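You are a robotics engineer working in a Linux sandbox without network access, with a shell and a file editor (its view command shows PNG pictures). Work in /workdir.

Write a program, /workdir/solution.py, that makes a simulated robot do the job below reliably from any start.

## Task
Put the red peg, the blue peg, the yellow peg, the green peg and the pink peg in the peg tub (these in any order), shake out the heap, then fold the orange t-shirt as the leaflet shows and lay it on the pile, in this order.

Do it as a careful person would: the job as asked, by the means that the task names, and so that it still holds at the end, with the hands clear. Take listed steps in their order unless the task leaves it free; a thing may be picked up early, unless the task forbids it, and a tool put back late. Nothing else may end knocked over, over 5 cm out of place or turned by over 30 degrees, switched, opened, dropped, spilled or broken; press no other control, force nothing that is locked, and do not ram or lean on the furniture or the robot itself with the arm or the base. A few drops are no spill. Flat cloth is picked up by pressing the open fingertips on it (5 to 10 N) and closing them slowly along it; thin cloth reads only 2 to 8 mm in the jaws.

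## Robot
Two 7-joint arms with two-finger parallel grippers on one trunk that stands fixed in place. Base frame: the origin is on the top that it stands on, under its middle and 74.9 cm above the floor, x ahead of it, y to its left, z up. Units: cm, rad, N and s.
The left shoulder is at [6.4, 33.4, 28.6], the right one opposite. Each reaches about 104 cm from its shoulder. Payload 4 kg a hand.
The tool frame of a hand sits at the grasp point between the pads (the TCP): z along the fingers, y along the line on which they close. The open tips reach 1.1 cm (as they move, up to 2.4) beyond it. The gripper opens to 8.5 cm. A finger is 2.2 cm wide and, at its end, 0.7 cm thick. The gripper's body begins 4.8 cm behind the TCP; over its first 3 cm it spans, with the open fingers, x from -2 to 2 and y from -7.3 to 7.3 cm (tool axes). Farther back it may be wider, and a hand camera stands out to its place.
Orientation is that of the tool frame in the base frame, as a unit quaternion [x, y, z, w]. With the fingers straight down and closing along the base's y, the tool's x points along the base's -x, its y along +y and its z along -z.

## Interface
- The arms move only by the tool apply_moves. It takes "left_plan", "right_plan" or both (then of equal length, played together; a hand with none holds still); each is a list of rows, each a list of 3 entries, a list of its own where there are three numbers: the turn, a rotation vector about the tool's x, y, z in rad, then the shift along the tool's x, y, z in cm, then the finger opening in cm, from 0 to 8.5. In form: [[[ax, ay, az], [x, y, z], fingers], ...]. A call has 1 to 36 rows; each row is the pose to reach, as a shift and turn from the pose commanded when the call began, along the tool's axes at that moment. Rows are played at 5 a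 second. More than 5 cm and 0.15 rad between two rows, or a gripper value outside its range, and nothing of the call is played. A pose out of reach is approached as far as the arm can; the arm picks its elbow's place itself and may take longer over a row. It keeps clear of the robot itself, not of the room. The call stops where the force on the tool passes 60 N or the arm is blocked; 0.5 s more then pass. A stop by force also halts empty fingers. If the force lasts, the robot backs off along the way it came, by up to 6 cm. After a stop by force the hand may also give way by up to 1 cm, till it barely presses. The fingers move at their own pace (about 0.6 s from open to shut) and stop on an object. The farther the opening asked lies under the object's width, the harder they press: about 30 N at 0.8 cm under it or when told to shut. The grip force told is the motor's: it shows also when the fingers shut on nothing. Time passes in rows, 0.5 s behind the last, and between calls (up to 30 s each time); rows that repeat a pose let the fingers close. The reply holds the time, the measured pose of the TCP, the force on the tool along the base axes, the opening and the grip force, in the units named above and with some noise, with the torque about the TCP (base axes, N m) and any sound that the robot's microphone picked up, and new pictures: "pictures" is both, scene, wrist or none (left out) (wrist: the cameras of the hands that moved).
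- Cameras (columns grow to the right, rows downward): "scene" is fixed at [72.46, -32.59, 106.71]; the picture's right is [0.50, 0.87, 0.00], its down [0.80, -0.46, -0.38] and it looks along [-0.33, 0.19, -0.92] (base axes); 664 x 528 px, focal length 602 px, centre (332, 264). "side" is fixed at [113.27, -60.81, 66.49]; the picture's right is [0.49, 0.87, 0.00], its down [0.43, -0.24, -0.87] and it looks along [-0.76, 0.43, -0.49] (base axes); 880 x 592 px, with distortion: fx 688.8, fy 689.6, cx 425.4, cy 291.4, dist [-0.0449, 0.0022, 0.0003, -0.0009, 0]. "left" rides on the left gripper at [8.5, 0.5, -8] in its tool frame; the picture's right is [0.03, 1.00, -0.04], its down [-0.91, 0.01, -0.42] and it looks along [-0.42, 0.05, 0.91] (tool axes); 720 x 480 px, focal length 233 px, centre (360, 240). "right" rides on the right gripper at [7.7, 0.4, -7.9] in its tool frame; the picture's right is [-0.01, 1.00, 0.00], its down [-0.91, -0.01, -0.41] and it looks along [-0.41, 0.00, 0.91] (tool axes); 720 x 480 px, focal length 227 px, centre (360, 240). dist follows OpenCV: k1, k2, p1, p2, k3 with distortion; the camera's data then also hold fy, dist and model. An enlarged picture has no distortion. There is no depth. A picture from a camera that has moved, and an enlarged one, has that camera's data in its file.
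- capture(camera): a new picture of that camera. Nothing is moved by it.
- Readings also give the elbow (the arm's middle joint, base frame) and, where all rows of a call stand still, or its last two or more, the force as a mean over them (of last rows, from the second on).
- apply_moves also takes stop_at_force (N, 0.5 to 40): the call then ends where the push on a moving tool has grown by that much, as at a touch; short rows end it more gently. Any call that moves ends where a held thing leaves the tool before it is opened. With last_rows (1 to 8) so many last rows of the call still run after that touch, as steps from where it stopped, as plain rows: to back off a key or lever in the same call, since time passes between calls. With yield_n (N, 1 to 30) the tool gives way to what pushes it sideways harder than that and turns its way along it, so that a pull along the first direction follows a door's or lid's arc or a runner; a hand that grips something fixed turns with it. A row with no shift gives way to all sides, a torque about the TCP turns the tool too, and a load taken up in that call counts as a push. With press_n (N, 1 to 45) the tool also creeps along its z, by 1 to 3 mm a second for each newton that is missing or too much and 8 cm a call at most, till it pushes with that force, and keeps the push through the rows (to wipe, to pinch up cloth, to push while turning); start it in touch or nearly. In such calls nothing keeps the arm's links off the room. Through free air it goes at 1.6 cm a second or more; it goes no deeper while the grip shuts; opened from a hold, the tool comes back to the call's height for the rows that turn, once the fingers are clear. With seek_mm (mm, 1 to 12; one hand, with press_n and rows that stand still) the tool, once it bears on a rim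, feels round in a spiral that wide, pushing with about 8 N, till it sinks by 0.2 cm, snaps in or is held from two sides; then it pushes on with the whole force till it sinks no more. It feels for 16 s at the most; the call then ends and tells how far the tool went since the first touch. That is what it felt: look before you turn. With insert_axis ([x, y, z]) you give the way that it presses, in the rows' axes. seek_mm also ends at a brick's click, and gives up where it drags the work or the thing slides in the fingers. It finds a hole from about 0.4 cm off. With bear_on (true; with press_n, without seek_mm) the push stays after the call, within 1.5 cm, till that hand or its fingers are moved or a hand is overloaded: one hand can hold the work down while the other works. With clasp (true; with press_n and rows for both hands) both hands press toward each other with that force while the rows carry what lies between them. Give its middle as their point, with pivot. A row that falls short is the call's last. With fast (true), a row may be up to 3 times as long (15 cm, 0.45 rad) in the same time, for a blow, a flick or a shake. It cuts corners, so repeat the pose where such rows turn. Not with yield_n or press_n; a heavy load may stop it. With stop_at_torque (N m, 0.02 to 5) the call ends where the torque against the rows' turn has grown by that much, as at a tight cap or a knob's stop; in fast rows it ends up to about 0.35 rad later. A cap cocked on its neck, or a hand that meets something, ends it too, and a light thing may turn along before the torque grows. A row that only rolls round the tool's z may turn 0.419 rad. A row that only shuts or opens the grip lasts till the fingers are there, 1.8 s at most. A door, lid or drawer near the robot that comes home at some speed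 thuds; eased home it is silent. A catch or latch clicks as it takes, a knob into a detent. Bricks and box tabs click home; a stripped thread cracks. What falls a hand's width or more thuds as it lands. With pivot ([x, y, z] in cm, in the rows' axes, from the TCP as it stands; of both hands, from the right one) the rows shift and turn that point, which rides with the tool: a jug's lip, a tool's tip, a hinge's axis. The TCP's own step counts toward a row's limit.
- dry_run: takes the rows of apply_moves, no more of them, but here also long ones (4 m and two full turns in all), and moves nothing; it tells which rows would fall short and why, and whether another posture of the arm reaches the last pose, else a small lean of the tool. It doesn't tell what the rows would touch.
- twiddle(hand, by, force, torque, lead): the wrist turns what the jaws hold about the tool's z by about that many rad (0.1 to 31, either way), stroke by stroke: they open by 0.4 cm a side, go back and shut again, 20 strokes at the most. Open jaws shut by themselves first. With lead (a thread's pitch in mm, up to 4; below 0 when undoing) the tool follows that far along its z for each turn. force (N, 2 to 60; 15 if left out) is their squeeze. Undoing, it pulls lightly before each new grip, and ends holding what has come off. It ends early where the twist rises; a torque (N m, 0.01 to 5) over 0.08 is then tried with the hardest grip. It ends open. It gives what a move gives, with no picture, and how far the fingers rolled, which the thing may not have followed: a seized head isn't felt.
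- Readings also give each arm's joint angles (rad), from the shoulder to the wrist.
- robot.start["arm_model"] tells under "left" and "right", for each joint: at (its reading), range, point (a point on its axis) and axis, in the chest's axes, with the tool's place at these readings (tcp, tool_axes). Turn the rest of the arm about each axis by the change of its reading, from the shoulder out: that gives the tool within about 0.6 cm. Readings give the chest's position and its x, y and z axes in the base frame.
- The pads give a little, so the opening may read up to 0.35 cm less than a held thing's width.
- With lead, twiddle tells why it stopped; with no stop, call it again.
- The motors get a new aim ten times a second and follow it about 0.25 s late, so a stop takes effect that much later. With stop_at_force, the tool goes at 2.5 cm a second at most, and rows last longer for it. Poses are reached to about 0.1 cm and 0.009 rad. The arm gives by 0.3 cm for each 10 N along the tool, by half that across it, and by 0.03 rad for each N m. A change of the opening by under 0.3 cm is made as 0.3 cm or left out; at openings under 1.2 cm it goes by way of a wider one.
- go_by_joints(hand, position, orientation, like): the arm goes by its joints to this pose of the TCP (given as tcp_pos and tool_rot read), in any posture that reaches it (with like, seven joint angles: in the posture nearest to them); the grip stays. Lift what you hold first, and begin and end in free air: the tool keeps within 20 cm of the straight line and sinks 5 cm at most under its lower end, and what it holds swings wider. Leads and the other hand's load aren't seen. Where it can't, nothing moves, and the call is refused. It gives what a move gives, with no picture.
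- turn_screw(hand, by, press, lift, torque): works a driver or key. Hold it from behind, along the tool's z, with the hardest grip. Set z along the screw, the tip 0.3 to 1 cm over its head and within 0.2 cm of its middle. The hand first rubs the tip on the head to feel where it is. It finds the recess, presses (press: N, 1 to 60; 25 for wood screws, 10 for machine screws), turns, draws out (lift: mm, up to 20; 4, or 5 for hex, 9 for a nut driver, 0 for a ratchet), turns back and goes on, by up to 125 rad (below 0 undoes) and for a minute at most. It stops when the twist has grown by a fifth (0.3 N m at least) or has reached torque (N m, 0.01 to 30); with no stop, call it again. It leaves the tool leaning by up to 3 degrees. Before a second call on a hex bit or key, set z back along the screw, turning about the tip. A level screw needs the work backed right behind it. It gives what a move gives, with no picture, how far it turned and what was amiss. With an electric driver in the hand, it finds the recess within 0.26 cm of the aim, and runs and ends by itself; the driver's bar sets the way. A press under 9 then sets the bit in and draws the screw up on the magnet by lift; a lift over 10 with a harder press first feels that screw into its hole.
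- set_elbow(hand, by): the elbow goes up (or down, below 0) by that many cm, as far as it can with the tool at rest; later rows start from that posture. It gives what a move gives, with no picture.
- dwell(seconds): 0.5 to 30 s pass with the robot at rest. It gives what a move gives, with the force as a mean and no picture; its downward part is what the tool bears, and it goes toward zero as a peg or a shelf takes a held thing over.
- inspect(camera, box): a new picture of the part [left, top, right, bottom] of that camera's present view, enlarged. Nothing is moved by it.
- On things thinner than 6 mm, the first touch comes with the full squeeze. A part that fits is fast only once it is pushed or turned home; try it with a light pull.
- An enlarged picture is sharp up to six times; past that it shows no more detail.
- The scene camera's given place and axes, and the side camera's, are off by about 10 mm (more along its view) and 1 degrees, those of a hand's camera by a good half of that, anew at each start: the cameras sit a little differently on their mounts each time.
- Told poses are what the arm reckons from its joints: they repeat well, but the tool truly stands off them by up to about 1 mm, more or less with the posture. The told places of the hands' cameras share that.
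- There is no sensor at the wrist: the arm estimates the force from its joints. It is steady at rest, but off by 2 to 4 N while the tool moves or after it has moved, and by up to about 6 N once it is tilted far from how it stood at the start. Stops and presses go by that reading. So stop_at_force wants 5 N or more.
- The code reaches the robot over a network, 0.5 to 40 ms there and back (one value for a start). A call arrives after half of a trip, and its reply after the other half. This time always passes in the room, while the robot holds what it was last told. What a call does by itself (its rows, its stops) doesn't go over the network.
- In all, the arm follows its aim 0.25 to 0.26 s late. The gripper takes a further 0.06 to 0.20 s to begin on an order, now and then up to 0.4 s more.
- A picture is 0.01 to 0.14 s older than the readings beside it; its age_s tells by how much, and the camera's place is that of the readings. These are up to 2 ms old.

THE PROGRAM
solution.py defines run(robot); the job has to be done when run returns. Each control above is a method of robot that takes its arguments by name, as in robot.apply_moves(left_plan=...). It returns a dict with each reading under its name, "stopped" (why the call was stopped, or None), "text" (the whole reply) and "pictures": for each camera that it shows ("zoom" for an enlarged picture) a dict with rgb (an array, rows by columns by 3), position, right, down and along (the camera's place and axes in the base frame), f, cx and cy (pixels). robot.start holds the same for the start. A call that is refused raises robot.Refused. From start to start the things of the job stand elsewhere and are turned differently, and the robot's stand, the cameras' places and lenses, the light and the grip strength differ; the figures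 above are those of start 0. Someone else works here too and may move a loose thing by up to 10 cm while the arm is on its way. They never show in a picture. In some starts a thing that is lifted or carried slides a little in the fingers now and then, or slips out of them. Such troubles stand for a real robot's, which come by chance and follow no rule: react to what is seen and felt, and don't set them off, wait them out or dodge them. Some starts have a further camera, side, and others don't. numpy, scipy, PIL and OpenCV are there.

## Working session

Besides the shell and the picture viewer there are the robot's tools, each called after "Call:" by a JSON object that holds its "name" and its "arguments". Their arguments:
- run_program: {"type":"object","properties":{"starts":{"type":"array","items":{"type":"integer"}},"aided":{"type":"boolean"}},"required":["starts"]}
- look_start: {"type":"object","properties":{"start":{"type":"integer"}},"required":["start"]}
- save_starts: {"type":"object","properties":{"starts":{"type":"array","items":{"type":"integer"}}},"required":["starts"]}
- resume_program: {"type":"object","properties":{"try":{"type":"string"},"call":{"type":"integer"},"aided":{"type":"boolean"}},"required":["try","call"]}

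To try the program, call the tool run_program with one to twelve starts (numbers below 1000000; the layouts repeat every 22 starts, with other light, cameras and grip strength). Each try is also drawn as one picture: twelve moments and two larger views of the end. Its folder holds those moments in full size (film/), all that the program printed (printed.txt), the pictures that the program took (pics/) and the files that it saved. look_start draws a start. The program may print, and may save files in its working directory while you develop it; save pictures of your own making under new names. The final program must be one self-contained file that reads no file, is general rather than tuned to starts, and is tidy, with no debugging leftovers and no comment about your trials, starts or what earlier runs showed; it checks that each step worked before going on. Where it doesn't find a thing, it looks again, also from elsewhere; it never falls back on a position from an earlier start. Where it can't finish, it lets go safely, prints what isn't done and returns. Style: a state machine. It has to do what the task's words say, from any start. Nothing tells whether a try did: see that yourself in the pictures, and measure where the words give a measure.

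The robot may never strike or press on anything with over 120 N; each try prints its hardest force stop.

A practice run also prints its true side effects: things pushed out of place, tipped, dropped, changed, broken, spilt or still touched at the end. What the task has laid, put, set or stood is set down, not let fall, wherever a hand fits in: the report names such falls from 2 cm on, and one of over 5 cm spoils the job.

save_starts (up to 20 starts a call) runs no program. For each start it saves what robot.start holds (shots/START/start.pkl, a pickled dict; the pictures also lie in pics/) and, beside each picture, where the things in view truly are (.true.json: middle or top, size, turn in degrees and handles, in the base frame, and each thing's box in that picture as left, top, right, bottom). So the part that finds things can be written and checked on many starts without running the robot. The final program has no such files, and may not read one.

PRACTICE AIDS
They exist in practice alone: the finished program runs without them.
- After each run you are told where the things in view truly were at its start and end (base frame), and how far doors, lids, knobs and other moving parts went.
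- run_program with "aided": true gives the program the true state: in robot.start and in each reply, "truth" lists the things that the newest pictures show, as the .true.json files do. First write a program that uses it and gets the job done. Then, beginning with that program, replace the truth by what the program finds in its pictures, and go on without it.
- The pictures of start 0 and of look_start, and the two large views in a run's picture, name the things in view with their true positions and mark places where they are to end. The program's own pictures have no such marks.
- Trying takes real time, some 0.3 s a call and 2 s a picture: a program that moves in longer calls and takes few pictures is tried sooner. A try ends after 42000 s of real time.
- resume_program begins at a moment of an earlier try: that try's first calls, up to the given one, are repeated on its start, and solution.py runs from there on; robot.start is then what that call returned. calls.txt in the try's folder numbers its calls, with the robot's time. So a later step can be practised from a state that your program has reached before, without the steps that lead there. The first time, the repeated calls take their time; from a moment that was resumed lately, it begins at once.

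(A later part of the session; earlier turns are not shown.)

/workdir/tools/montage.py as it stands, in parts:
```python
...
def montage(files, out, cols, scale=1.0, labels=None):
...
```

View /workdir/view/m1.png

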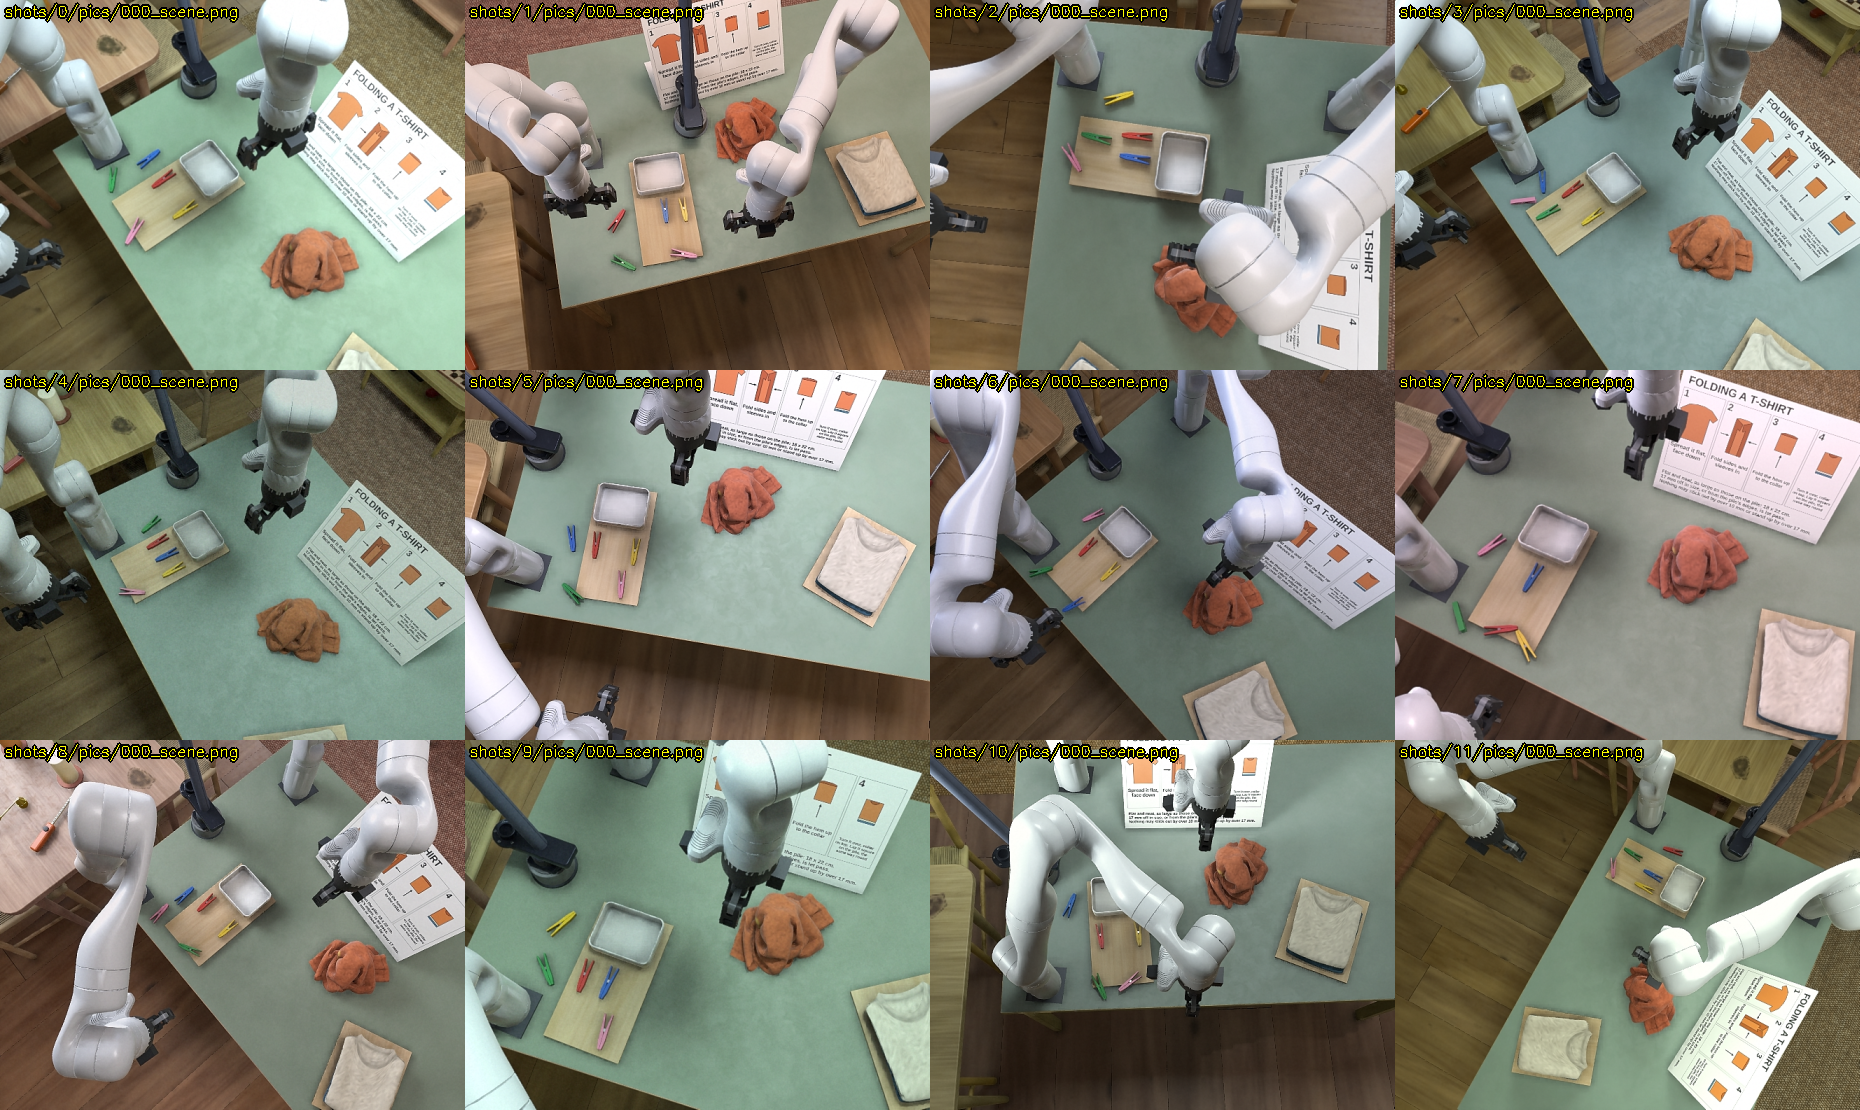

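View /workdir/view/m2.png

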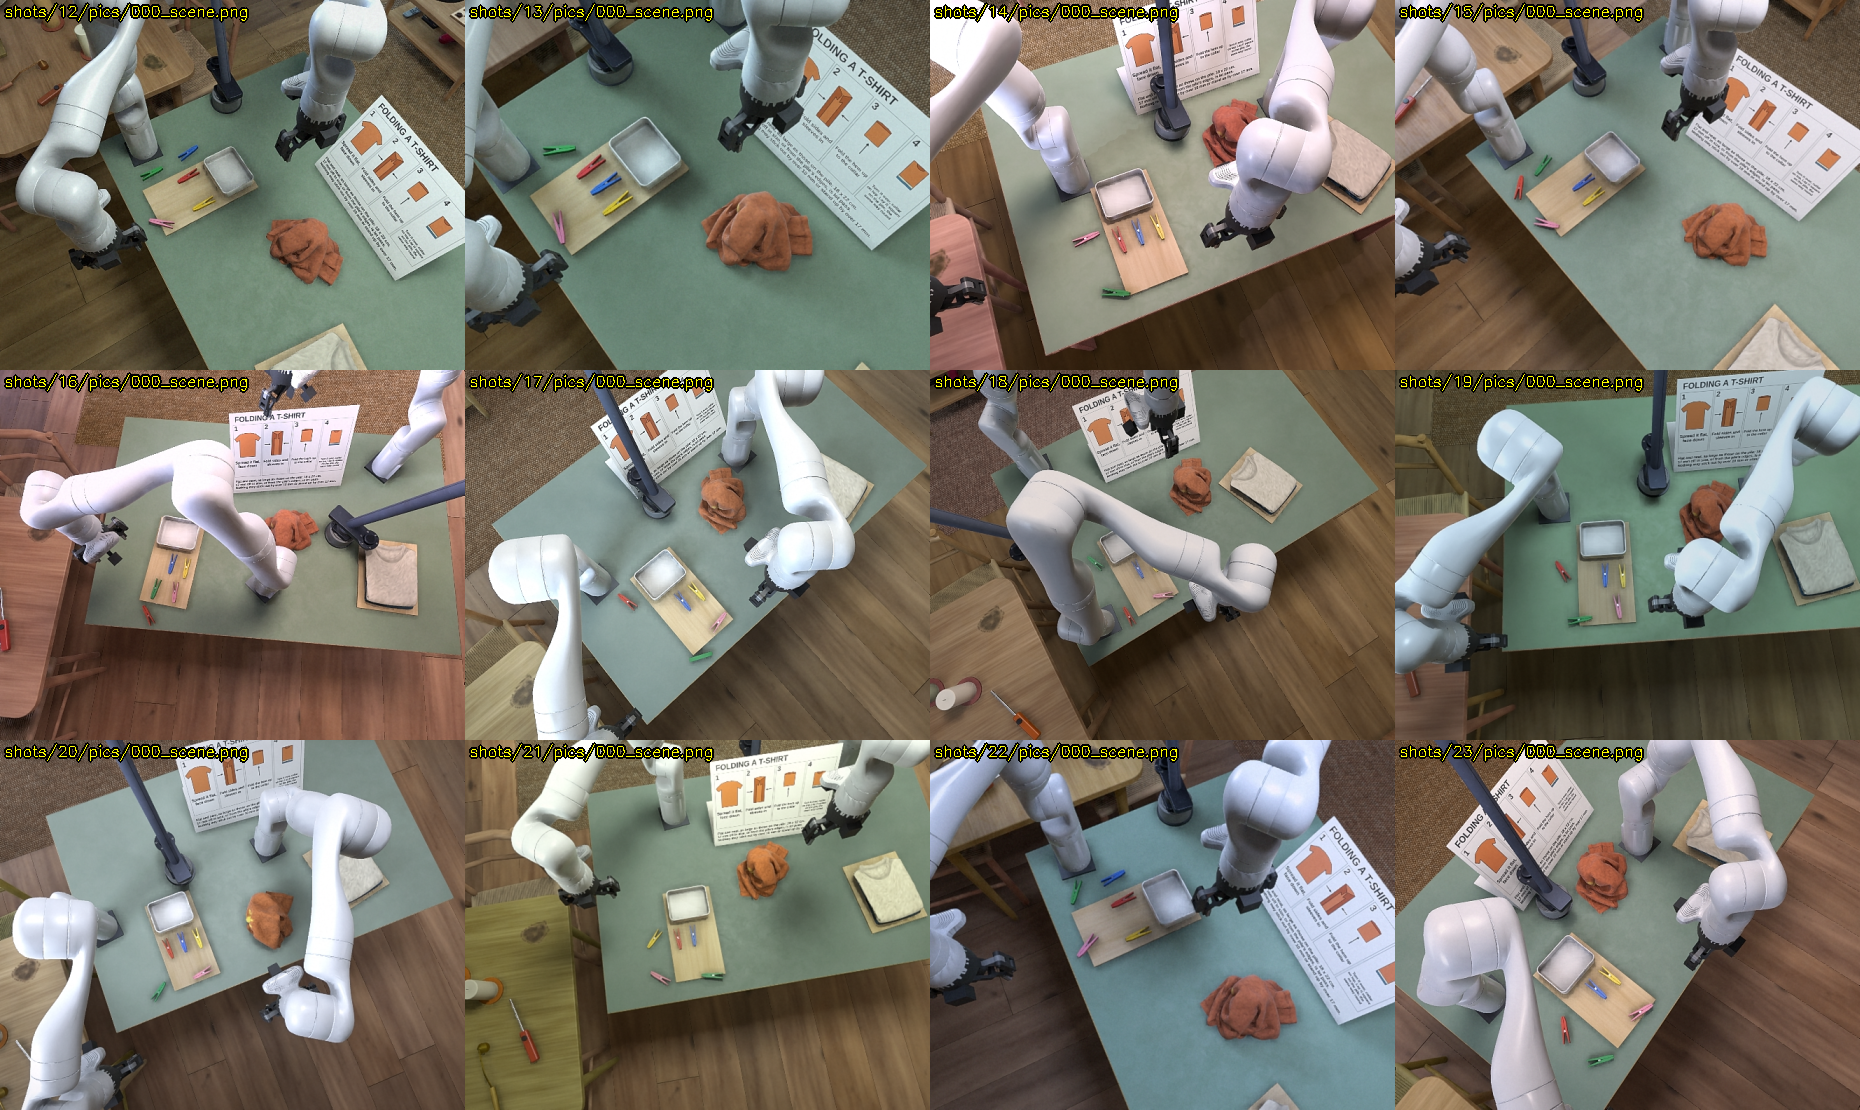

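```bash
cd /workdir; cat > tools/cam.py <<'E'
import numpy as np, cv2, json, pickle
def project(p, P):
    P=np.asarray(P,float); d=P-np.asarray(p['position'])
    z=d@np.asarray(p['along']); x=d@np.asarray(p['right'])/z; y=d@np.asarray(p['down'])/z
    if 'dist' in p and p['dist'] is not None:
        k1,k2,p1,p2,k3=p['dist']; r2=x*x+y*y; g=1+k1*r2+k2*r2*r2+k3*r2**3
        x,y=x*g+2*p1*x*y+p2*(r2+2*x*x), y*g+p1*(r2+2*y*y)+2*p2*x*y
    u=p['cx']+p['f']*x; v=p['cy']+p.get('fy',p['f'])*y
    u=np.where(z>1,u,-1e4); v=np.where(z>1,v,-1e4)
    return np.stack([u,v],-1)
def ortho(p,x0,x1,y0,y1,s,z=0):
    # rows: x decreasing downward ; cols: y decreasing to right  (seen from robot)
    xs=x1-(np.arange(int((x1-x0)*s))+.5)/s; ys=y1-(np.arange(int((y1-y0)*s))+.5)/s
    X,Y=np.meshgrid(xs,ys,indexing='ij')
    uv=project(p,np.stack([X,Y,np.full_like(X,z)],-1)).astype(np.float32)
    im=cv2.remap(p['rgb'],uv[...,0]-.5,uv[...,1]-.5,cv2.INTER_LINEAR)
    return im
def loadpic(f):
    p=json.load(open(f[:-4]+'.json')); p={k:(np.array(v) if isinstance(v,list) else v) for k,v in p.items()}
    p['rgb']=cv2.imread(f)[...,::-1].copy(); return p
E
python3 - <<'E'
import sys; sys.path.insert(0,'tools')
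from cam import *; from montage import montage
ims=[]
for i in range(22):
    out=None
    for j in [i,i+22]:
      if j>=40: continue
      s=pickle.load(open(f'shots/{j}/start.pkl','rb'))
      for c in ['scene']:
        o=ortho(s['pictures'][c],-50,130,-80,90,2.4,-0.5)
        if out is None: out=o
        else:
            m=out.sum(2)==0; out[m]=o[m]
    s=pickle.load(open(f'shots/{i}/start.pkl','rb'))
    for c in ['side','left','right']:
        o=ortho(s['pictures'][c],-50,130,-80,90,2.4,-0.5); m=out.sum(2)==0; out[m]=o[m]
    out=out[...,::-1].copy()
    f=lambda x,y:(int((90-y)*2.4),int((130-x)*2.4))
    for y in (33,-33): cv2.circle(out,f(6,y),10,(0,0,255),2); cv2.circle(out,f(6,y),int(80*2.4),(0,0,255),1)
    cv2.circle(out,f(0,0),3,(0,255,255),2)
    ims.append(out)
montage(ims[:12],'view/m1.png',4,1,labels=list(range(12)))
montage(ims[12:],'view/m2.png',4,1,labels=list(range(12,22)))
im=cv2.imread('shots/7/pics/000_side.png'); cv2.imwrite('view/a.png',cv2.resize(im,None,fx=2,fy=2,interpolation=cv2.INTER_CUBIC))
E
```

```text
(no output)
```

View /workdir/view/m1.png

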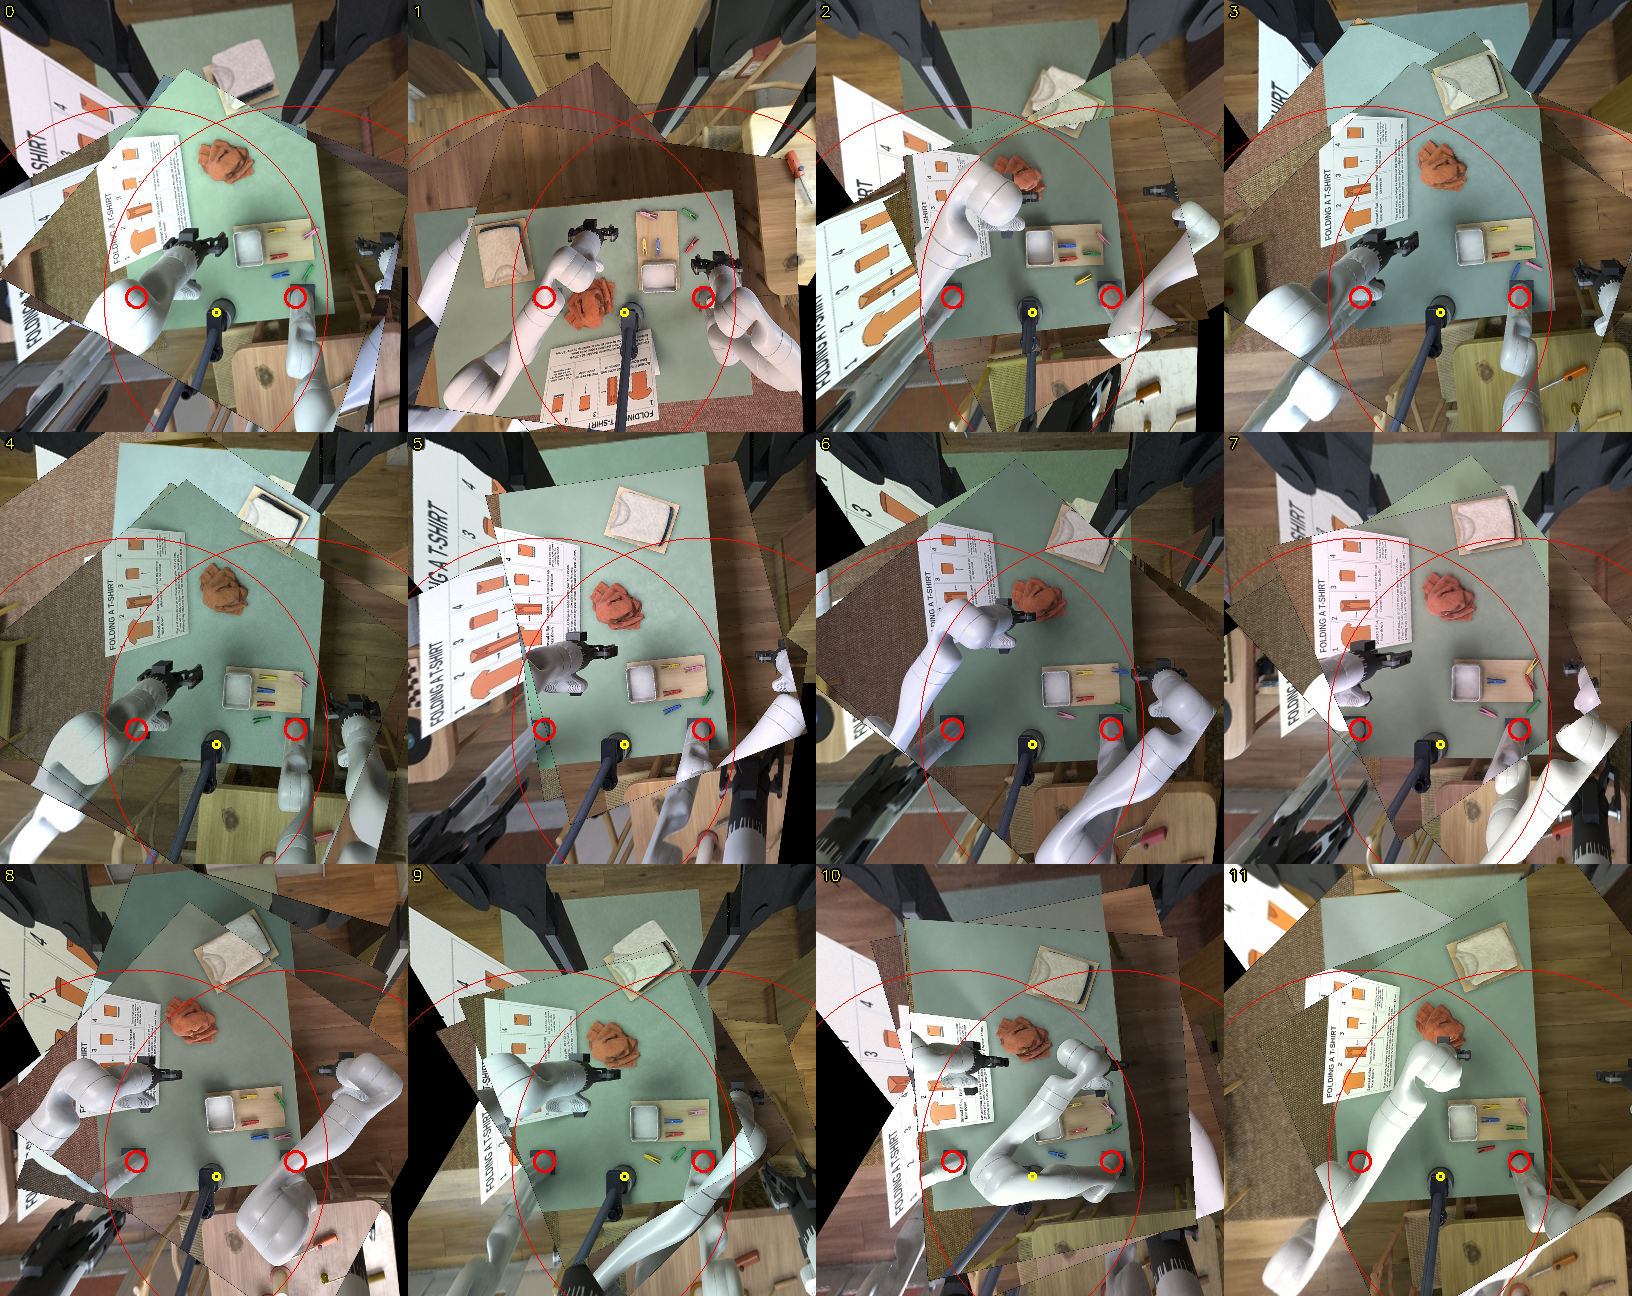

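View /workdir/view/m2.png

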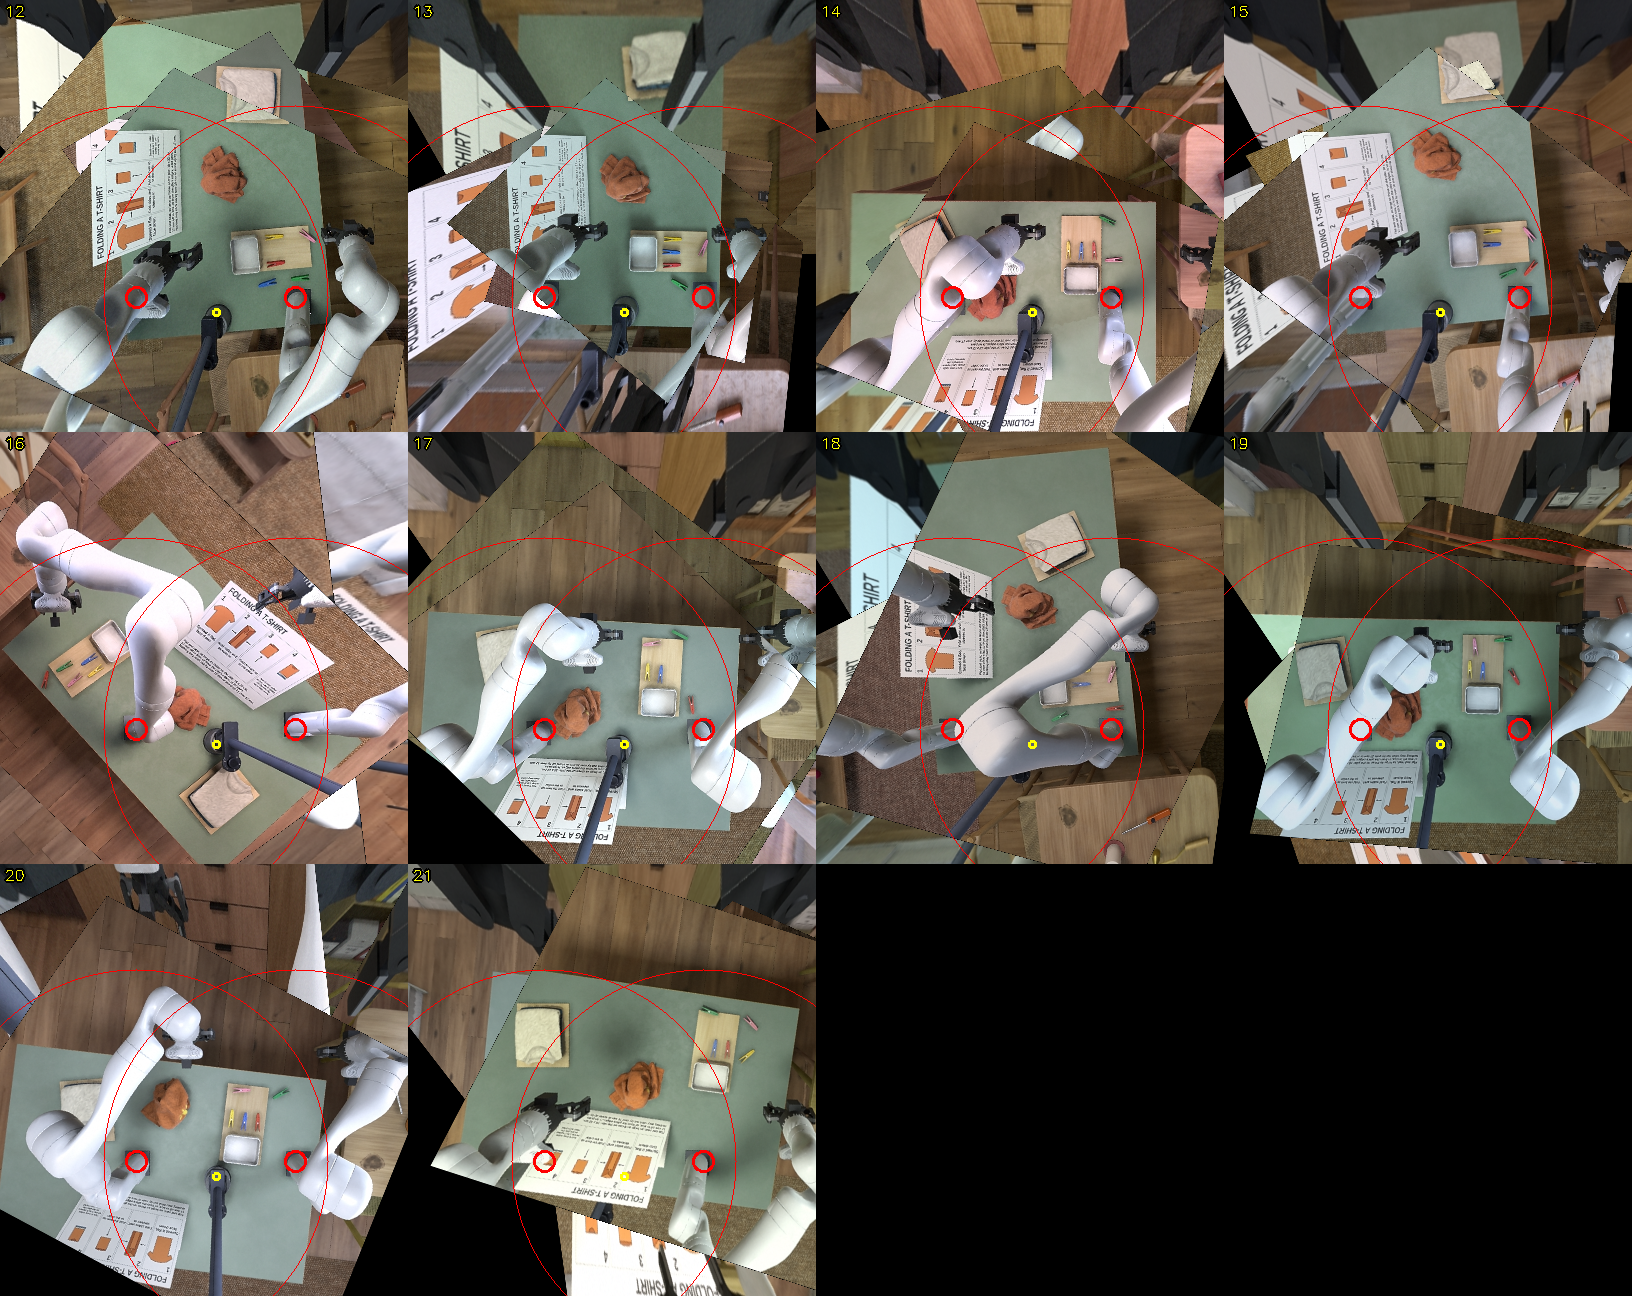

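View /workdir/view/a.png

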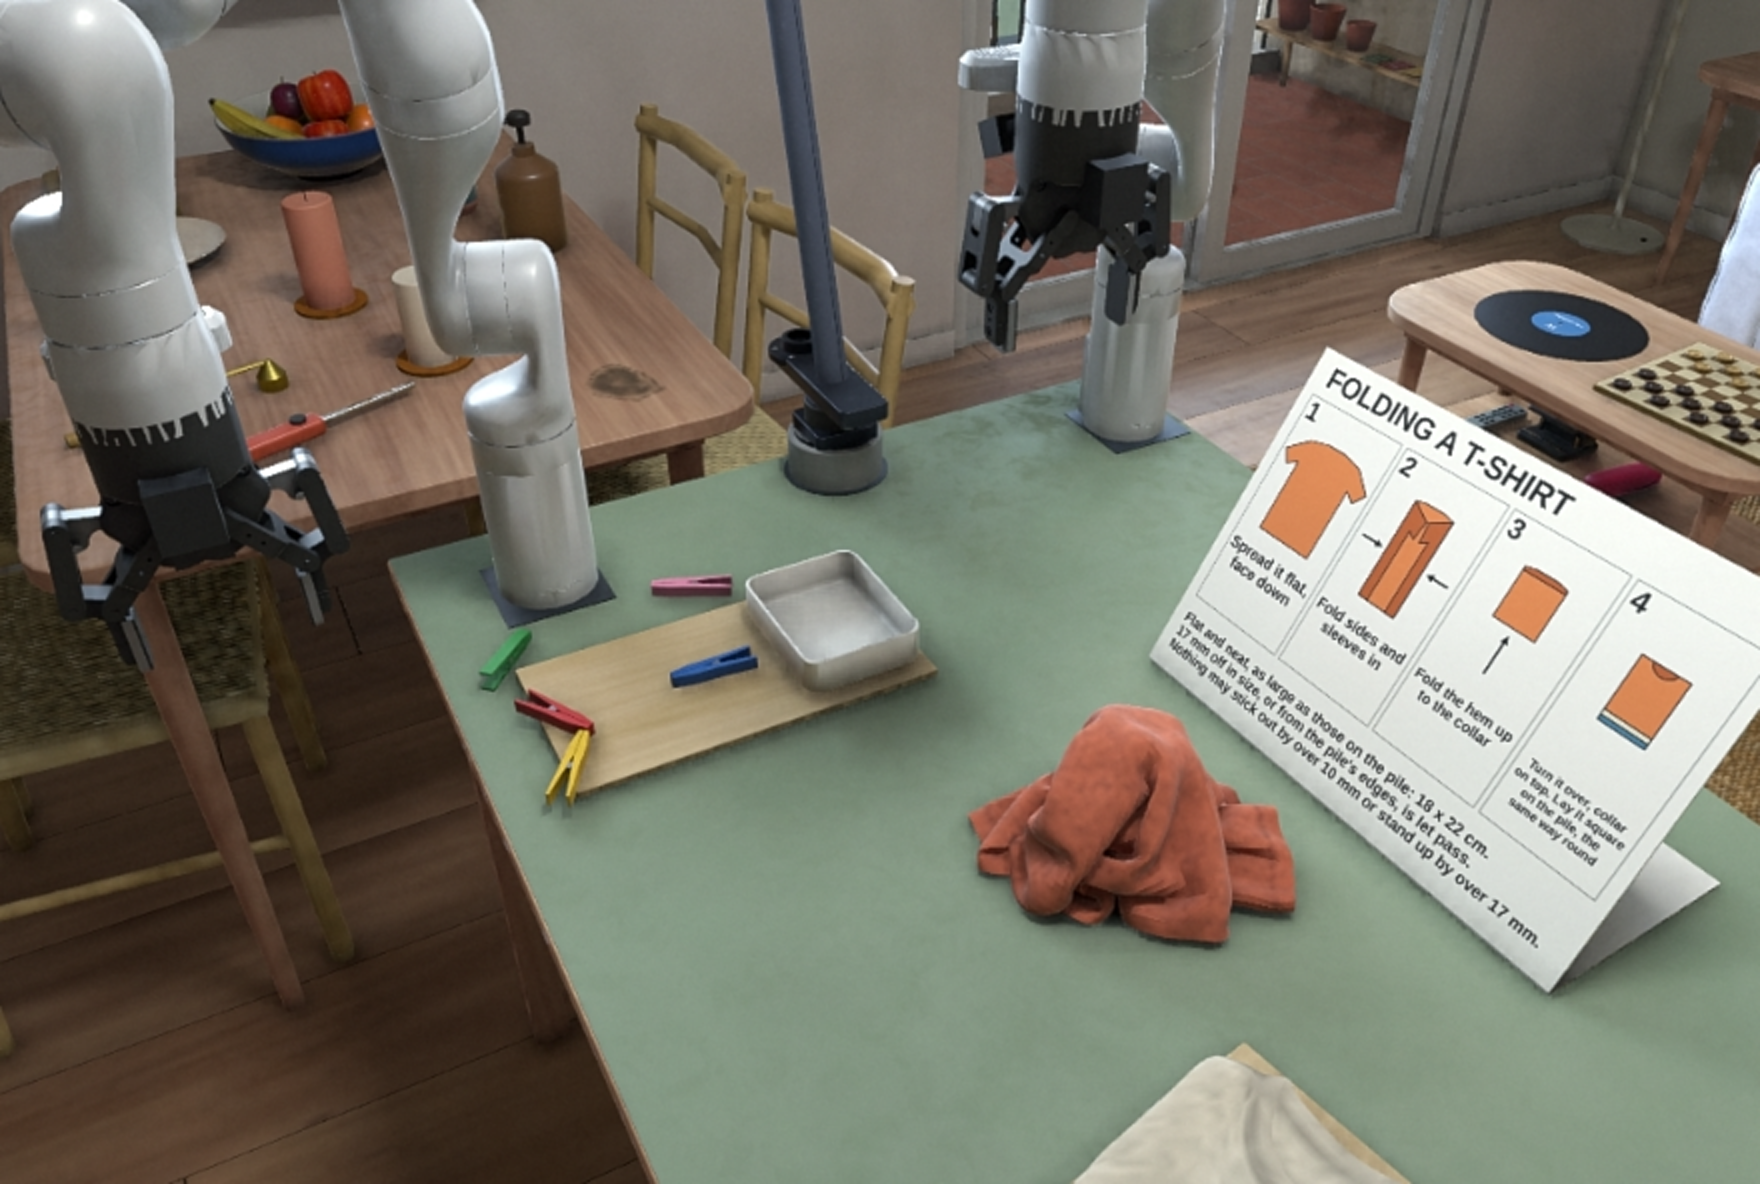

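```bash
cd /workdir; mkdir -p dev; cat > dev/base0.py <<'E'
import time, math, json
import numpy as np, cv2
from scipy.spatial.transform import Rotation as Rot, Slerp

def unit(v):
    v=np.asarray(v,float); return v/np.linalg.norm(v)
def frame(z, y):
    z=unit(z); y=np.asarray(y,float); y=unit(y-z*(y@z)); return np.column_stack([np.cross(y,z),y,z])
def down(yaw=0.0, tilt=0.0, toward=0.0):
    """fingers down; yaw turns about base z; tilt leans the fingertips toward heading `toward`"""
    R=Rot.from_euler('z',yaw).as_matrix()@np.diag([-1.,1,-1])
    ax=np.array([math.sin(toward),-math.cos(toward),0])
    return Rot.from_rotvec(ax*tilt).as_matrix()@R
D=math.radians
class Bot:
    def __init__(s,robot):
        s.r=robot; s.last=robot.start; s.grip={h:min(8.5,robot.start[h+'_opening']) for h in('left','right')}
        for h in s.grip:
            if robot.start[h+'_grasp_force']>5: s.grip[h]=0
        s.t0=time.time()
    def pose(s,h):
        return np.array(s.last[h+'_tcp_pos']),Rot.from_quat(s.last[h+'_tool_rot']).as_matrix()
    def note(s,rep,tag=''):
        if 'left_tcp_pos' in rep: s.last=rep
        L=s.last
        print(f"[{time.time()-s.t0:6.1f}] t={L['t']} {tag} stop={rep.get('stopped')} L={L['left_tcp_pos']} o={L['left_opening']} F={L['left_wrist_force']} R={L['right_tcp_pos']} o={L['right_opening']} F={L['right_wrist_force']}",flush=True)
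        if 'truth' in rep:
            tr=rep['truth']; tr=tr['things'] if isinstance(tr,dict) else tr
            for x in tr:
                if 'orange' in x['name']: print('      ',{k:v for k,v in x.items() if k not in('name','box','corners')})
        return rep
    def play(s,paths,tag='',**kw):
        n=len(next(iter(paths.values())))
        for a in range(0,n,36):
            plans={}
            for h,path in paths.items():
                p0,R0=s.pose(h)
                plans[h+'_plan']=[[Rot.from_matrix(R0.T@R).as_rotvec().tolist(),(R0.T@(np.asarray(p)-p0)).tolist(),float(g)] for p,R,g in path[a:a+36]]
                s.grip[h]=path[a:a+36][-1][2]
            k=dict(kw)
            if a+36<n: k['pictures']='none'
            k.setdefault('pictures','none')
            rep=s.note(s.r.apply_moves(**plans,**k),tag)
            if rep['stopped']: print(rep['text'][:600]); break
        return rep
    def via(s,ways,step=4.0,turn=0.13,tag='',hold=0,**kw):
        """ways: {hand:[(p,R,g)...]} equal counts"""
        cur={h:(*s.pose(h),s.grip[h]) for h in ways}; paths={h:[] for h in ways}
        for i in range(len(next(iter(ways.values())))):
            nxt={}; n=1
            for h in ways:
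                w=ways[h][i]
                p=cur[h][0] if w[0] is None else np.asarray(w[0],float); R=cur[h][1] if w[1] is None else w[1]; g=cur[h][2] if w[2] is None else w[2]
                nxt[h]=(p,R,g)
                n=max(n,math.ceil(np.linalg.norm(p-cur[h][0])/step),math.ceil(Rot.from_matrix(cur[h][1].T@R).magnitude()/turn))
                if len(w)>3: n=max(n,w[3])
            for h in ways:
                rv=Rot.from_matrix(cur[h][1].T@nxt[h][1]).as_rotvec()
                for k in range(1,n+1):
                    f=k/n
                    paths[h].append((cur[h][0]+f*(nxt[h][0]-cur[h][0]),cur[h][1]@Rot.from_rotvec(rv*f).as_matrix(),cur[h][2]+f*(nxt[h][2]-cur[h][2])))
            cur=nxt
        for h in ways: paths[h]+=[paths[h][-1]]*hold
        return s.play(paths,tag=tag,**kw)
    def go(s,h,p=None,R=None,g=None,n=1,**kw):
        return s.via({h:[(p,R,g,n)]},**kw)
    def cap(s,*cams):
        out={}
        for c in cams:
            rep=s.r.capture(camera=c); out.update(rep['pictures'])
        s.note(rep,'cap')
        return out
    def truth(s,rep,name):
        tr=rep['truth']; tr=tr['things'] if isinstance(tr,dict) else tr
        return next((x for x in tr if x['name']==name),None)
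E
cat > dev/e1.py <<'E'
def run(robot):
    import os,sys
    print(os.getcwd(),os.listdir('.'),[a for a in dir(robot) if not a.startswith('_')])
    b=Bot(robot)
    sh=b.truth(robot.start,'orange t-shirt'); c=sh['centre']
    b.via({'left':[([40,30,50],None,None)],'right':[([c[0]-5,c[1]-10,30],None,None)]},tag='over')
    b.cap('scene','right')
    b.go('right',[c[0],c[1],14],down(D(0),D(15),D(25)))
    rep=b.go('right',[c[0],c[1],5],None,tag='down'); print(rep['text'])
    rep=b.go('right',None,None,0,n=5,hold=2,tag='shut'); print(rep['text'])
    b.go('right',[55,-10,30],None,tag='lift')
    b.cap('side')
    b.go('right',[55,-15,62],down(0,D(50),D(25)),tag='lift')
    b.cap('side','scene','left','right')
    rep=robot.dwell(seconds=3); b.note(rep,'dwell')
    print(robot.dry_run(right_plan=[[[0,0,0],[0,0,80],0]])['text'])
E
cat dev/base0.py dev/e1.py > solution.py
```

```text
(no output)
```

Call:
{"name": "run_program", "arguments": {"starts": [0], "aided": true}}

```text
start 0: the program ran to its end; ended at 24 s after 15 calls; force stops 0; side effects: wa tee is still touched; picture: runs/003_start0/film.png
truly, at the start (base frame, cm): red peg middle [23.7, -23.7, 0.6], turned 100.0 degrees; peg tub inside top [27.8, -11.7, 0.4], turned 6.0 degrees; blue peg middle [15.6, -24.2, -0.3], turned -77.0 degrees; yellow peg middle [34.5, -22.8, 0.6], turned 97.0 degrees; green peg middle [16.5, -35.7, -0.3], turned 150.0 degrees; pink peg middle [33.1, -36.8, 0.6], turned 125.0 degrees; orange t-shirt middle [62.1, -2.2, 2.3], its own corners (two of the hem, then the upper outer ends) [[66.6, -8.8, -0.7], [62.1, -3.0, -0.7], [68.0, 7.1, -0.8], [58.3, -10.8, -0.8]], the middle of its top edge [59.8, 6.2, -0.4], 21% lying open; peg tub middle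 [27.8, -11.7, 1.8], turned 6.0 degrees; folding leaflet middle [51.6, 24.7, 12.4], turned 7.0 degrees; peg board middle [28.9, -21.6, -0.4], turned 6.0 degrees
truly, at the end (base frame, cm): red peg middle [23.7, -23.7, 0.6], turned 100.0 degrees; peg tub inside top [27.8, -11.7, 0.4], turned 6.0 degrees; blue peg middle [15.6, -24.2, -0.3], turned -77.0 degrees; yellow peg middle [34.5, -22.8, 0.6], turned 97.0 degrees; green peg middle [16.5, -35.7, -0.3], turned 150.0 degrees; pink peg middle [33.1, -36.8, 0.6], turned 125.0 degrees; orange t-shirt middle [58.2, -14.8, 54.9], its own corners (two of the hem, then the upper outer ends) [[64.3, -19.2, 50.7], [59.3, -14.9, 54.7], [62.8, -9.3, 47.7], [63.4, -20.5, 40.0]], the middle of its top edge [53.3, -7.5, 46.7], 13% lying open; folding leaflet middle [51.6, 24.7, 12.4], turned 7.0 degrees
.05, -0.29, -0.14]
left_opening: 8.51
left_grasp_force: 0.0
left_joint angles: [0.141, 0.108, 0.066, 1.121, -0.009, 1.913, 3.063]
left_elbow: [10.62, 32.88, 70.4]
right_tcp_pos: [62.01, -2.11, 4.99]
right_tool_rot: [0.0, 0.992, 0.054, 0.118]
right_wrist_force: [-0.1, -0.2, 1.0]
right_mean force: [-0.83, -0.23, 1.59]
right_moment: [-0.33, -0.03, 0.22]
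right_opening: 0.87
right_grasp_force: 29.6
right_joint angles: [1.014, 1.08, 1.011, 1.435, -1.126, 0.948, -2.913]
right_elbow: [26.41, -1.69, 47.91]
right joints allow a turn about the tool's z of: [0.175, -6.283]
chest position: [-0.0, 0.01, 28.58]
chest axes: [[1.0, 0.0, 0.0], [0.0, 1.0, 0.0], [0.0, 0.0, 1.0]]
[ 136.9] t=18.3 lift stop=None L=[40.12, 29.86, 50.02] o=8.51 F=[-1.0, -0.1, -0.2] R=[54.97, -10.16, 29.85] o=0.87 F=[0.8, 1.5, 0.4]
       {'centre': [55.7, -10.7, 21.9], 'top_z': 32.7, 'own_corners': [[59.9, -14.0, 15.5], [55.5, -11.2, 21.3], [58.1, -5.2, 13.3], [58.1, -16.7, 6.2]], 'lies_open': 0.14, 'neck': [47.5, -4.8, 15.5]}
[ 138.1] t=18.3 cap stop=None L=[40.12, 29.86, 50.02] o=8.51 F=[-1.0, -0.1, -0.2] R=[54.97, -10.16, 29.85] o=0.87 F=[0.8, 1.5, 0.4]
       {'centre': [55.7, -10.6, 21.9], 'top_z': 32.7, 'own_corners': [[59.9, -14.0, 15.5], [55.5, -11.2, 21.3], [58.1, -5.2, 13.4], [58.1, -16.8, 6.2]], 'lies_open': 0.14, 'neck': [47.5, -4.8, 15.5]}
[ 174.4] t=20.8 lift stop=None L=[40.12, 29.86, 50.02] o=8.51 F=[-1.0, 0.0, -0.4] R=[55.0, -15.02, 62.14] o=0.84 F=[2.2, 1.6, -0.7]
       {'centre': [58.2, -14.8, 55.0], 'top_z': 65.5, 'own_corners': [[64.2, -19.3, 50.8], [59.2, -14.9, 54.8], [62.7, -9.3, 47.7], [63.2, -20.6, 40.0]], 'lies_open': 0.13, 'neck': [53.4, -7.4, 46.8]}
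[ 178.4] t=20.8 cap stop=None L=[40.12, 29.86, 50.02] o=8.51 F=[-1.0, 0.0, -0.4] R=[55.0, -15.02, 62.14] o=0.84 F=[2.2, 1.6, -0.7]
       {'centre': [58.2, -14.8, 55.0], 'top_z': 65.5, 'own_corners': [[64.2, -19.3, 50.8], [59.2, -14.9, 54.7], [62.9, -9.4, 47.7], [63.3, -20.5, 40.0]], 'lies_open': 0.13, 'neck': [53.3, -7.5, 46.8]}
[ 226.7] t=24.4 dwell stop=None L=[40.11, 29.87, 50.03] o=8.51 F=[-0.9, -0.2, -0.4] R=[55.02, -14.98, 62.05] o=0.84 F=[2.3, 1.7, -0.7]
       {'centre': [58.2, -14.8, 54.9], 'top_z': 65.5, 'own_corners': [[64.3, -19.2, 50.7], [59.3, -14.9, 54.7], [62.8, -9.3, 47.7], [63.4, -20.5, 40.0]], 'lies_open': 0.13, 'neck': [53.3, -7.5, 46.7]}
right hand would fall short: row 1 (row 1: joint 7 at its end (1 is at the shoulder); short by 29.8 cm and 0.0 rad; no clear posture reaches the last pose from here)
```

```bash
cd /workdir; ls -R runs | head -50; head -c 5000 runs/003_start0/printed.txt; cat runs/003_start0/calls.txt | cut -c1-200
```

```text
runs:
003_start0

runs/003_start0:
calls.txt
film
film.png
pics
printed.txt
solution.py

runs/003_start0/film:
00_0s.png
01_0s.png
02_4s.png
03_4s.png
04_4s.png
05_16s.png
06_16s.png
07_21s.png
08_21s.png
09_21s.png
10_24s.png
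11_24s.png

runs/003_start0/pics:
000_left.json
000_left.png
000_right.json
000_right.png
000_scene.json
000_scene.png
000_side.json
000_side.png
002_scene.json
002_scene.png
003_right.json
003_right.png
009_side.json
009_side.png
011_side.json
011_side.png
012_scene.json
012_scene.png
013_left.json
013_left.png
014_right.json
014_right.png
/workdir/runs/003_start0 ['.link', 'solution.py', 'printed.txt', 'pics'] ['Refused', 'start']
[   3.0] t=3.8 over stop=None L=[40.0, 29.91, 50.03] o=8.51 F=[-0.6, -0.2, -0.5] R=[57.12, -12.33, 29.92] o=8.51 F=[-0.3, 0.2, 0.6]
       {'centre': [62.1, -2.2, 2.3], 'top_z': 10.2, 'own_corners': [[66.6, -8.8, -0.7], [62.1, -3.0, -0.7], [68.0, 7.1, -0.8], [58.3, -10.8, -0.8]], 'lies_open': 0.21, 'neck': [59.8, 6.2, -0.4]}
[   4.0] t=3.8 cap stop=None L=[40.0, 29.91, 50.03] o=8.51 F=[-0.6, -0.2, -0.5] R=[57.12, -12.33, 29.92] o=8.51 F=[-0.3, 0.2, 0.6]
       {'centre': [62.1, -2.2, 2.3], 'top_z': 10.2, 'own_corners': [[66.6, -8.8, -0.7], [62.1, -3.0, -0.7], [68.0, 7.1, -0.8], [58.3, -10.8, -0.8]], 'lies_open': 0.21, 'neck': [59.8, 6.2, -0.4]}
[   5.7] t=6.0  stop=None L=[40.12, 29.87, 50.03] o=8.51 F=[-1.0, -0.1, -0.4] R=[62.15, -2.12, 14.16] o=8.51 F=[0.4, -2.1, 0.9]
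       {'centre': [62.1, -2.2, 2.3], 'top_z': 10.2, 'own_corners': [[66.6, -8.8, -0.7], [62.1, -3.0, -0.7], [68.0, 7.1, -0.8], [58.3, -10.8, -0.8]], 'lies_open': 0.21, 'neck': [59.8, 6.2, -0.4]}
[  15.9] t=7.9 down stop=None L=[40.12, 29.87, 50.03] o=8.51 F=[-0.9, -0.3, -0.4] R=[62.05, -2.18, 4.89] o=8.51 F=[-1.6, -0.5, 1.8]
       {'centre': [62.1, -2.4, 1.8], 'top_z': 7.6, 'own_corners': [[66.6, -8.8, -0.7], [62.2, -2.9, -0.7], [68.0, 7.1, -0.8], [58.3, -10.8, -0.8]], 'lies_open': 0.21, 'neck': [59.8, 6.2, -0.3]}
t: 7.9
left_tcp_pos: [40.12, 29.87, 50.03]
left_tool_rot: [0.0, 1.0, -0.001, 0.001]
left_wrist_force: [-0.9, -0.3, -0.4]
left_moment: [0.05, -0.29, -0.14]
left_opening: 8.51
left_grasp_force: 0.0
left_joint angles: [0.141, 0.108, 0.066, 1.121, -0.009, 1.913, 3.063]
left_elbow: [10.62, 32.88, 70.4]
right_tcp_pos: [62.05, -2.18, 4.89]
right_tool_rot: [0.0, 0.992, 0.055, 0.118]
right_wrist_force: [-1.6, -0.5, 1.8]
right_moment: [-0.29, -0.31, 0.26]
right_opening: 8.51
right_grasp_force: 0.0
right_joint angles: [1.012, 1.08, 1.011, 1.438, -1.129, 0.944, -2.906]
right_elbow: [26.48, -1.68, 47.89]
right joints allow a turn about the tool's z of: [0.175, -6.283]
chest position: [-0.0, 0.01, 28.58]
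chest axes: [[1.0, 0.0, 0.0], [0.0, 1.0, 0.0], [0.0, 0.0, 1.0]]
[ 107.0] t=16.4 shut stop=None L=[40.11, 29.87, 50.03] o=8.51 F=[-1.1, -0.2, -0.3] R=[62.01, -2.11, 4.99] o=0.87 F=[-0.1, -0.2, 1.0]
       {'centre': [62.2, -2.4, 1.6], 'top_z': 7.8, 'own_corners': [[66.5, -8.8, -0.7], [62.4, -2.6, -0.8], [68.0, 6.9, -0.8], [58.3, -10.8, -0.8]], 'lies_open': 0.2, 'neck': [59.8, 6.3, -0.3]}
t: 16.4
left_tcp_pos: [40.11, 29.87, 50.03]
left_tool_rot: [0.0, 1.0, -0.001, 0.001]
left_wrist_force: [-1.1, -0.2, -0.3]
left_mean force: [-1.0, -0.15, -0.38]
left_moment: [0.05, -0.29, -0.14]
left_opening: 8.51
left_grasp_force: 0.0
left_joint angles: [0.141, 0.108, 0.066, 1.121, -0.009, 1.913, 3.063]
left_elbow: [10.62, 32.88, 70.4]
right_tcp_pos: [62.01, -2.11, 4.99]
right_tool_rot: [0.0, 0.992, 0.054, 0.118]
right_wrist_force: [-0.1, -0.2, 1.0]
right_mean force: [-0.83, -0.23, 1.59]
right_moment: [-0.33, -0.03, 0.22]
right_opening: 0.87
right_grasp_force: 29.6
right_joint angles: [1.014, 1.08, 1.011, 1.435, -1.126, 0.948, -2.913]
right_elbow: [26.41, -1.69, 47.91]
right joints allow a turn about the tool's z of: [0.175, -6.283]
chest position: [-0.0, 0.01, 28.58]
chest axes: [[1.0, 0.0, 0.0], [0.0, 1.0, 0.0], [0.0, 0.0, 1.0]]
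[ 136.9] t=18.3 lift stop=None L=[40.12, 29.86, 50.02] o=8.51 F=[-1.0, -0.1, -0.2] R=[54.97, -10.16, 29.85] o=0.87 F=[0.8, 1.5, 0.4]
       {'centre': [55.7, -10.7, 21.9], 'top_z': 32.7, 'own_corners': [[59.9, -14.0, 15.5], [55.5, -11.2, 21.3], [58.1, -5.2, 13.3], [58.1, -16.7, 6.2]], 'lies_open': 0.14, 'neck': [47.5, -4.8, 15.5]}
[ 138.1] t=18.3 cap stop=None L=[40.12, 29.86, 50.02] o=8.51 F=[-1.0, -0.1, -0.2] R=[54.97, -10.16, 29.85] o=0.87 F=[0.8, 1.5, 0.4]
       {'centre': [55.7, -10.6, 21.9], 'top_z': 32.7, 'own_corners': [[59.9, -14.0, 15.5], [55.5, -11.2, 21.3], [58.1, -5.2, 13.4], [58.1, -16.8, 6.2]], 'lies_open': 0.14, 'neck': [47.5, -4.8, 15.5]}
[ 174.4] t=20.8 lift stop=None L=[40.12, 29.86, 50.02] o=8.51 F=[-1.0, 0.0, -0.4] R=[55.0, -15.02, 62.14] o=0.84 F=[2.2, 1.6, -0.7]
       {'centre': [58.2, -14.8, 55.0], 'top_z': 65.5, 'own_corners': [[64.2, -19.3, 50.8], [59.2, -14.9, 54.8], [62.7, -9.3, 47.7], [63.2, -20.6, 40.0]], 'lies_open': 0.13, 'neck': [53.4, -7.4, 46.8]}
[ 178.4] t=20.8 cap stop=None L=[40.12, 29.86, 50.02] o=8.51 F=[-1.0, 0.0, -0.4] R=[55.0, -15.02, 62.14] o=0.84 F=[2.2, 1.6, -0.7]
       {'centre': [58.2, -14.8, 55.0], 'top_z': 65.5, 'own_corners': [[64.2, -19.3, 50.8], [59.2, -14.9, 54.7], [62.9, -9.4, 47.7], [63.3, -20.5, 40.0]], 'lies_open': 0.13, 'neck': [53.3, -7.5, 46.8]}
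[ 226.7] t=24.4 dwell stop=None L=[40.11, 29.87, 50.03] o=8.51 F=[-0.9, -0.2, -0.4] R=[55.02, -14.98, 62.05] o=0.84 F=[2.3, 1.7, -0.7]
       {'centre': [58.2, -14.8, 54.9], 'top_z': 65.5, 'own_corners': [[64.3, -19.2, 50.7], [59.3, -14.9, 54.7], [62.8, -9.3, 47.7], [63.4, -20.5, 40.0]], 'lies_open': 0.13, 'neck': [53.3, -7.5, 46.7]}
right1 3.8 s apply_moves
2 3.8 s capture
3 3.8 s capture
4 6.0 s apply_moves
5 7.9 s apply_moves
6 16.4 s apply_moves
7 18.3 s apply_moves
8 18.3 s capture
9 20.8 s apply_moves
10 20.8 s capture
11 20.9 s capture
12 20.9 s capture
13 20.9 s capture
14 24.4 s dwell
15 24.4 s dry_run
```

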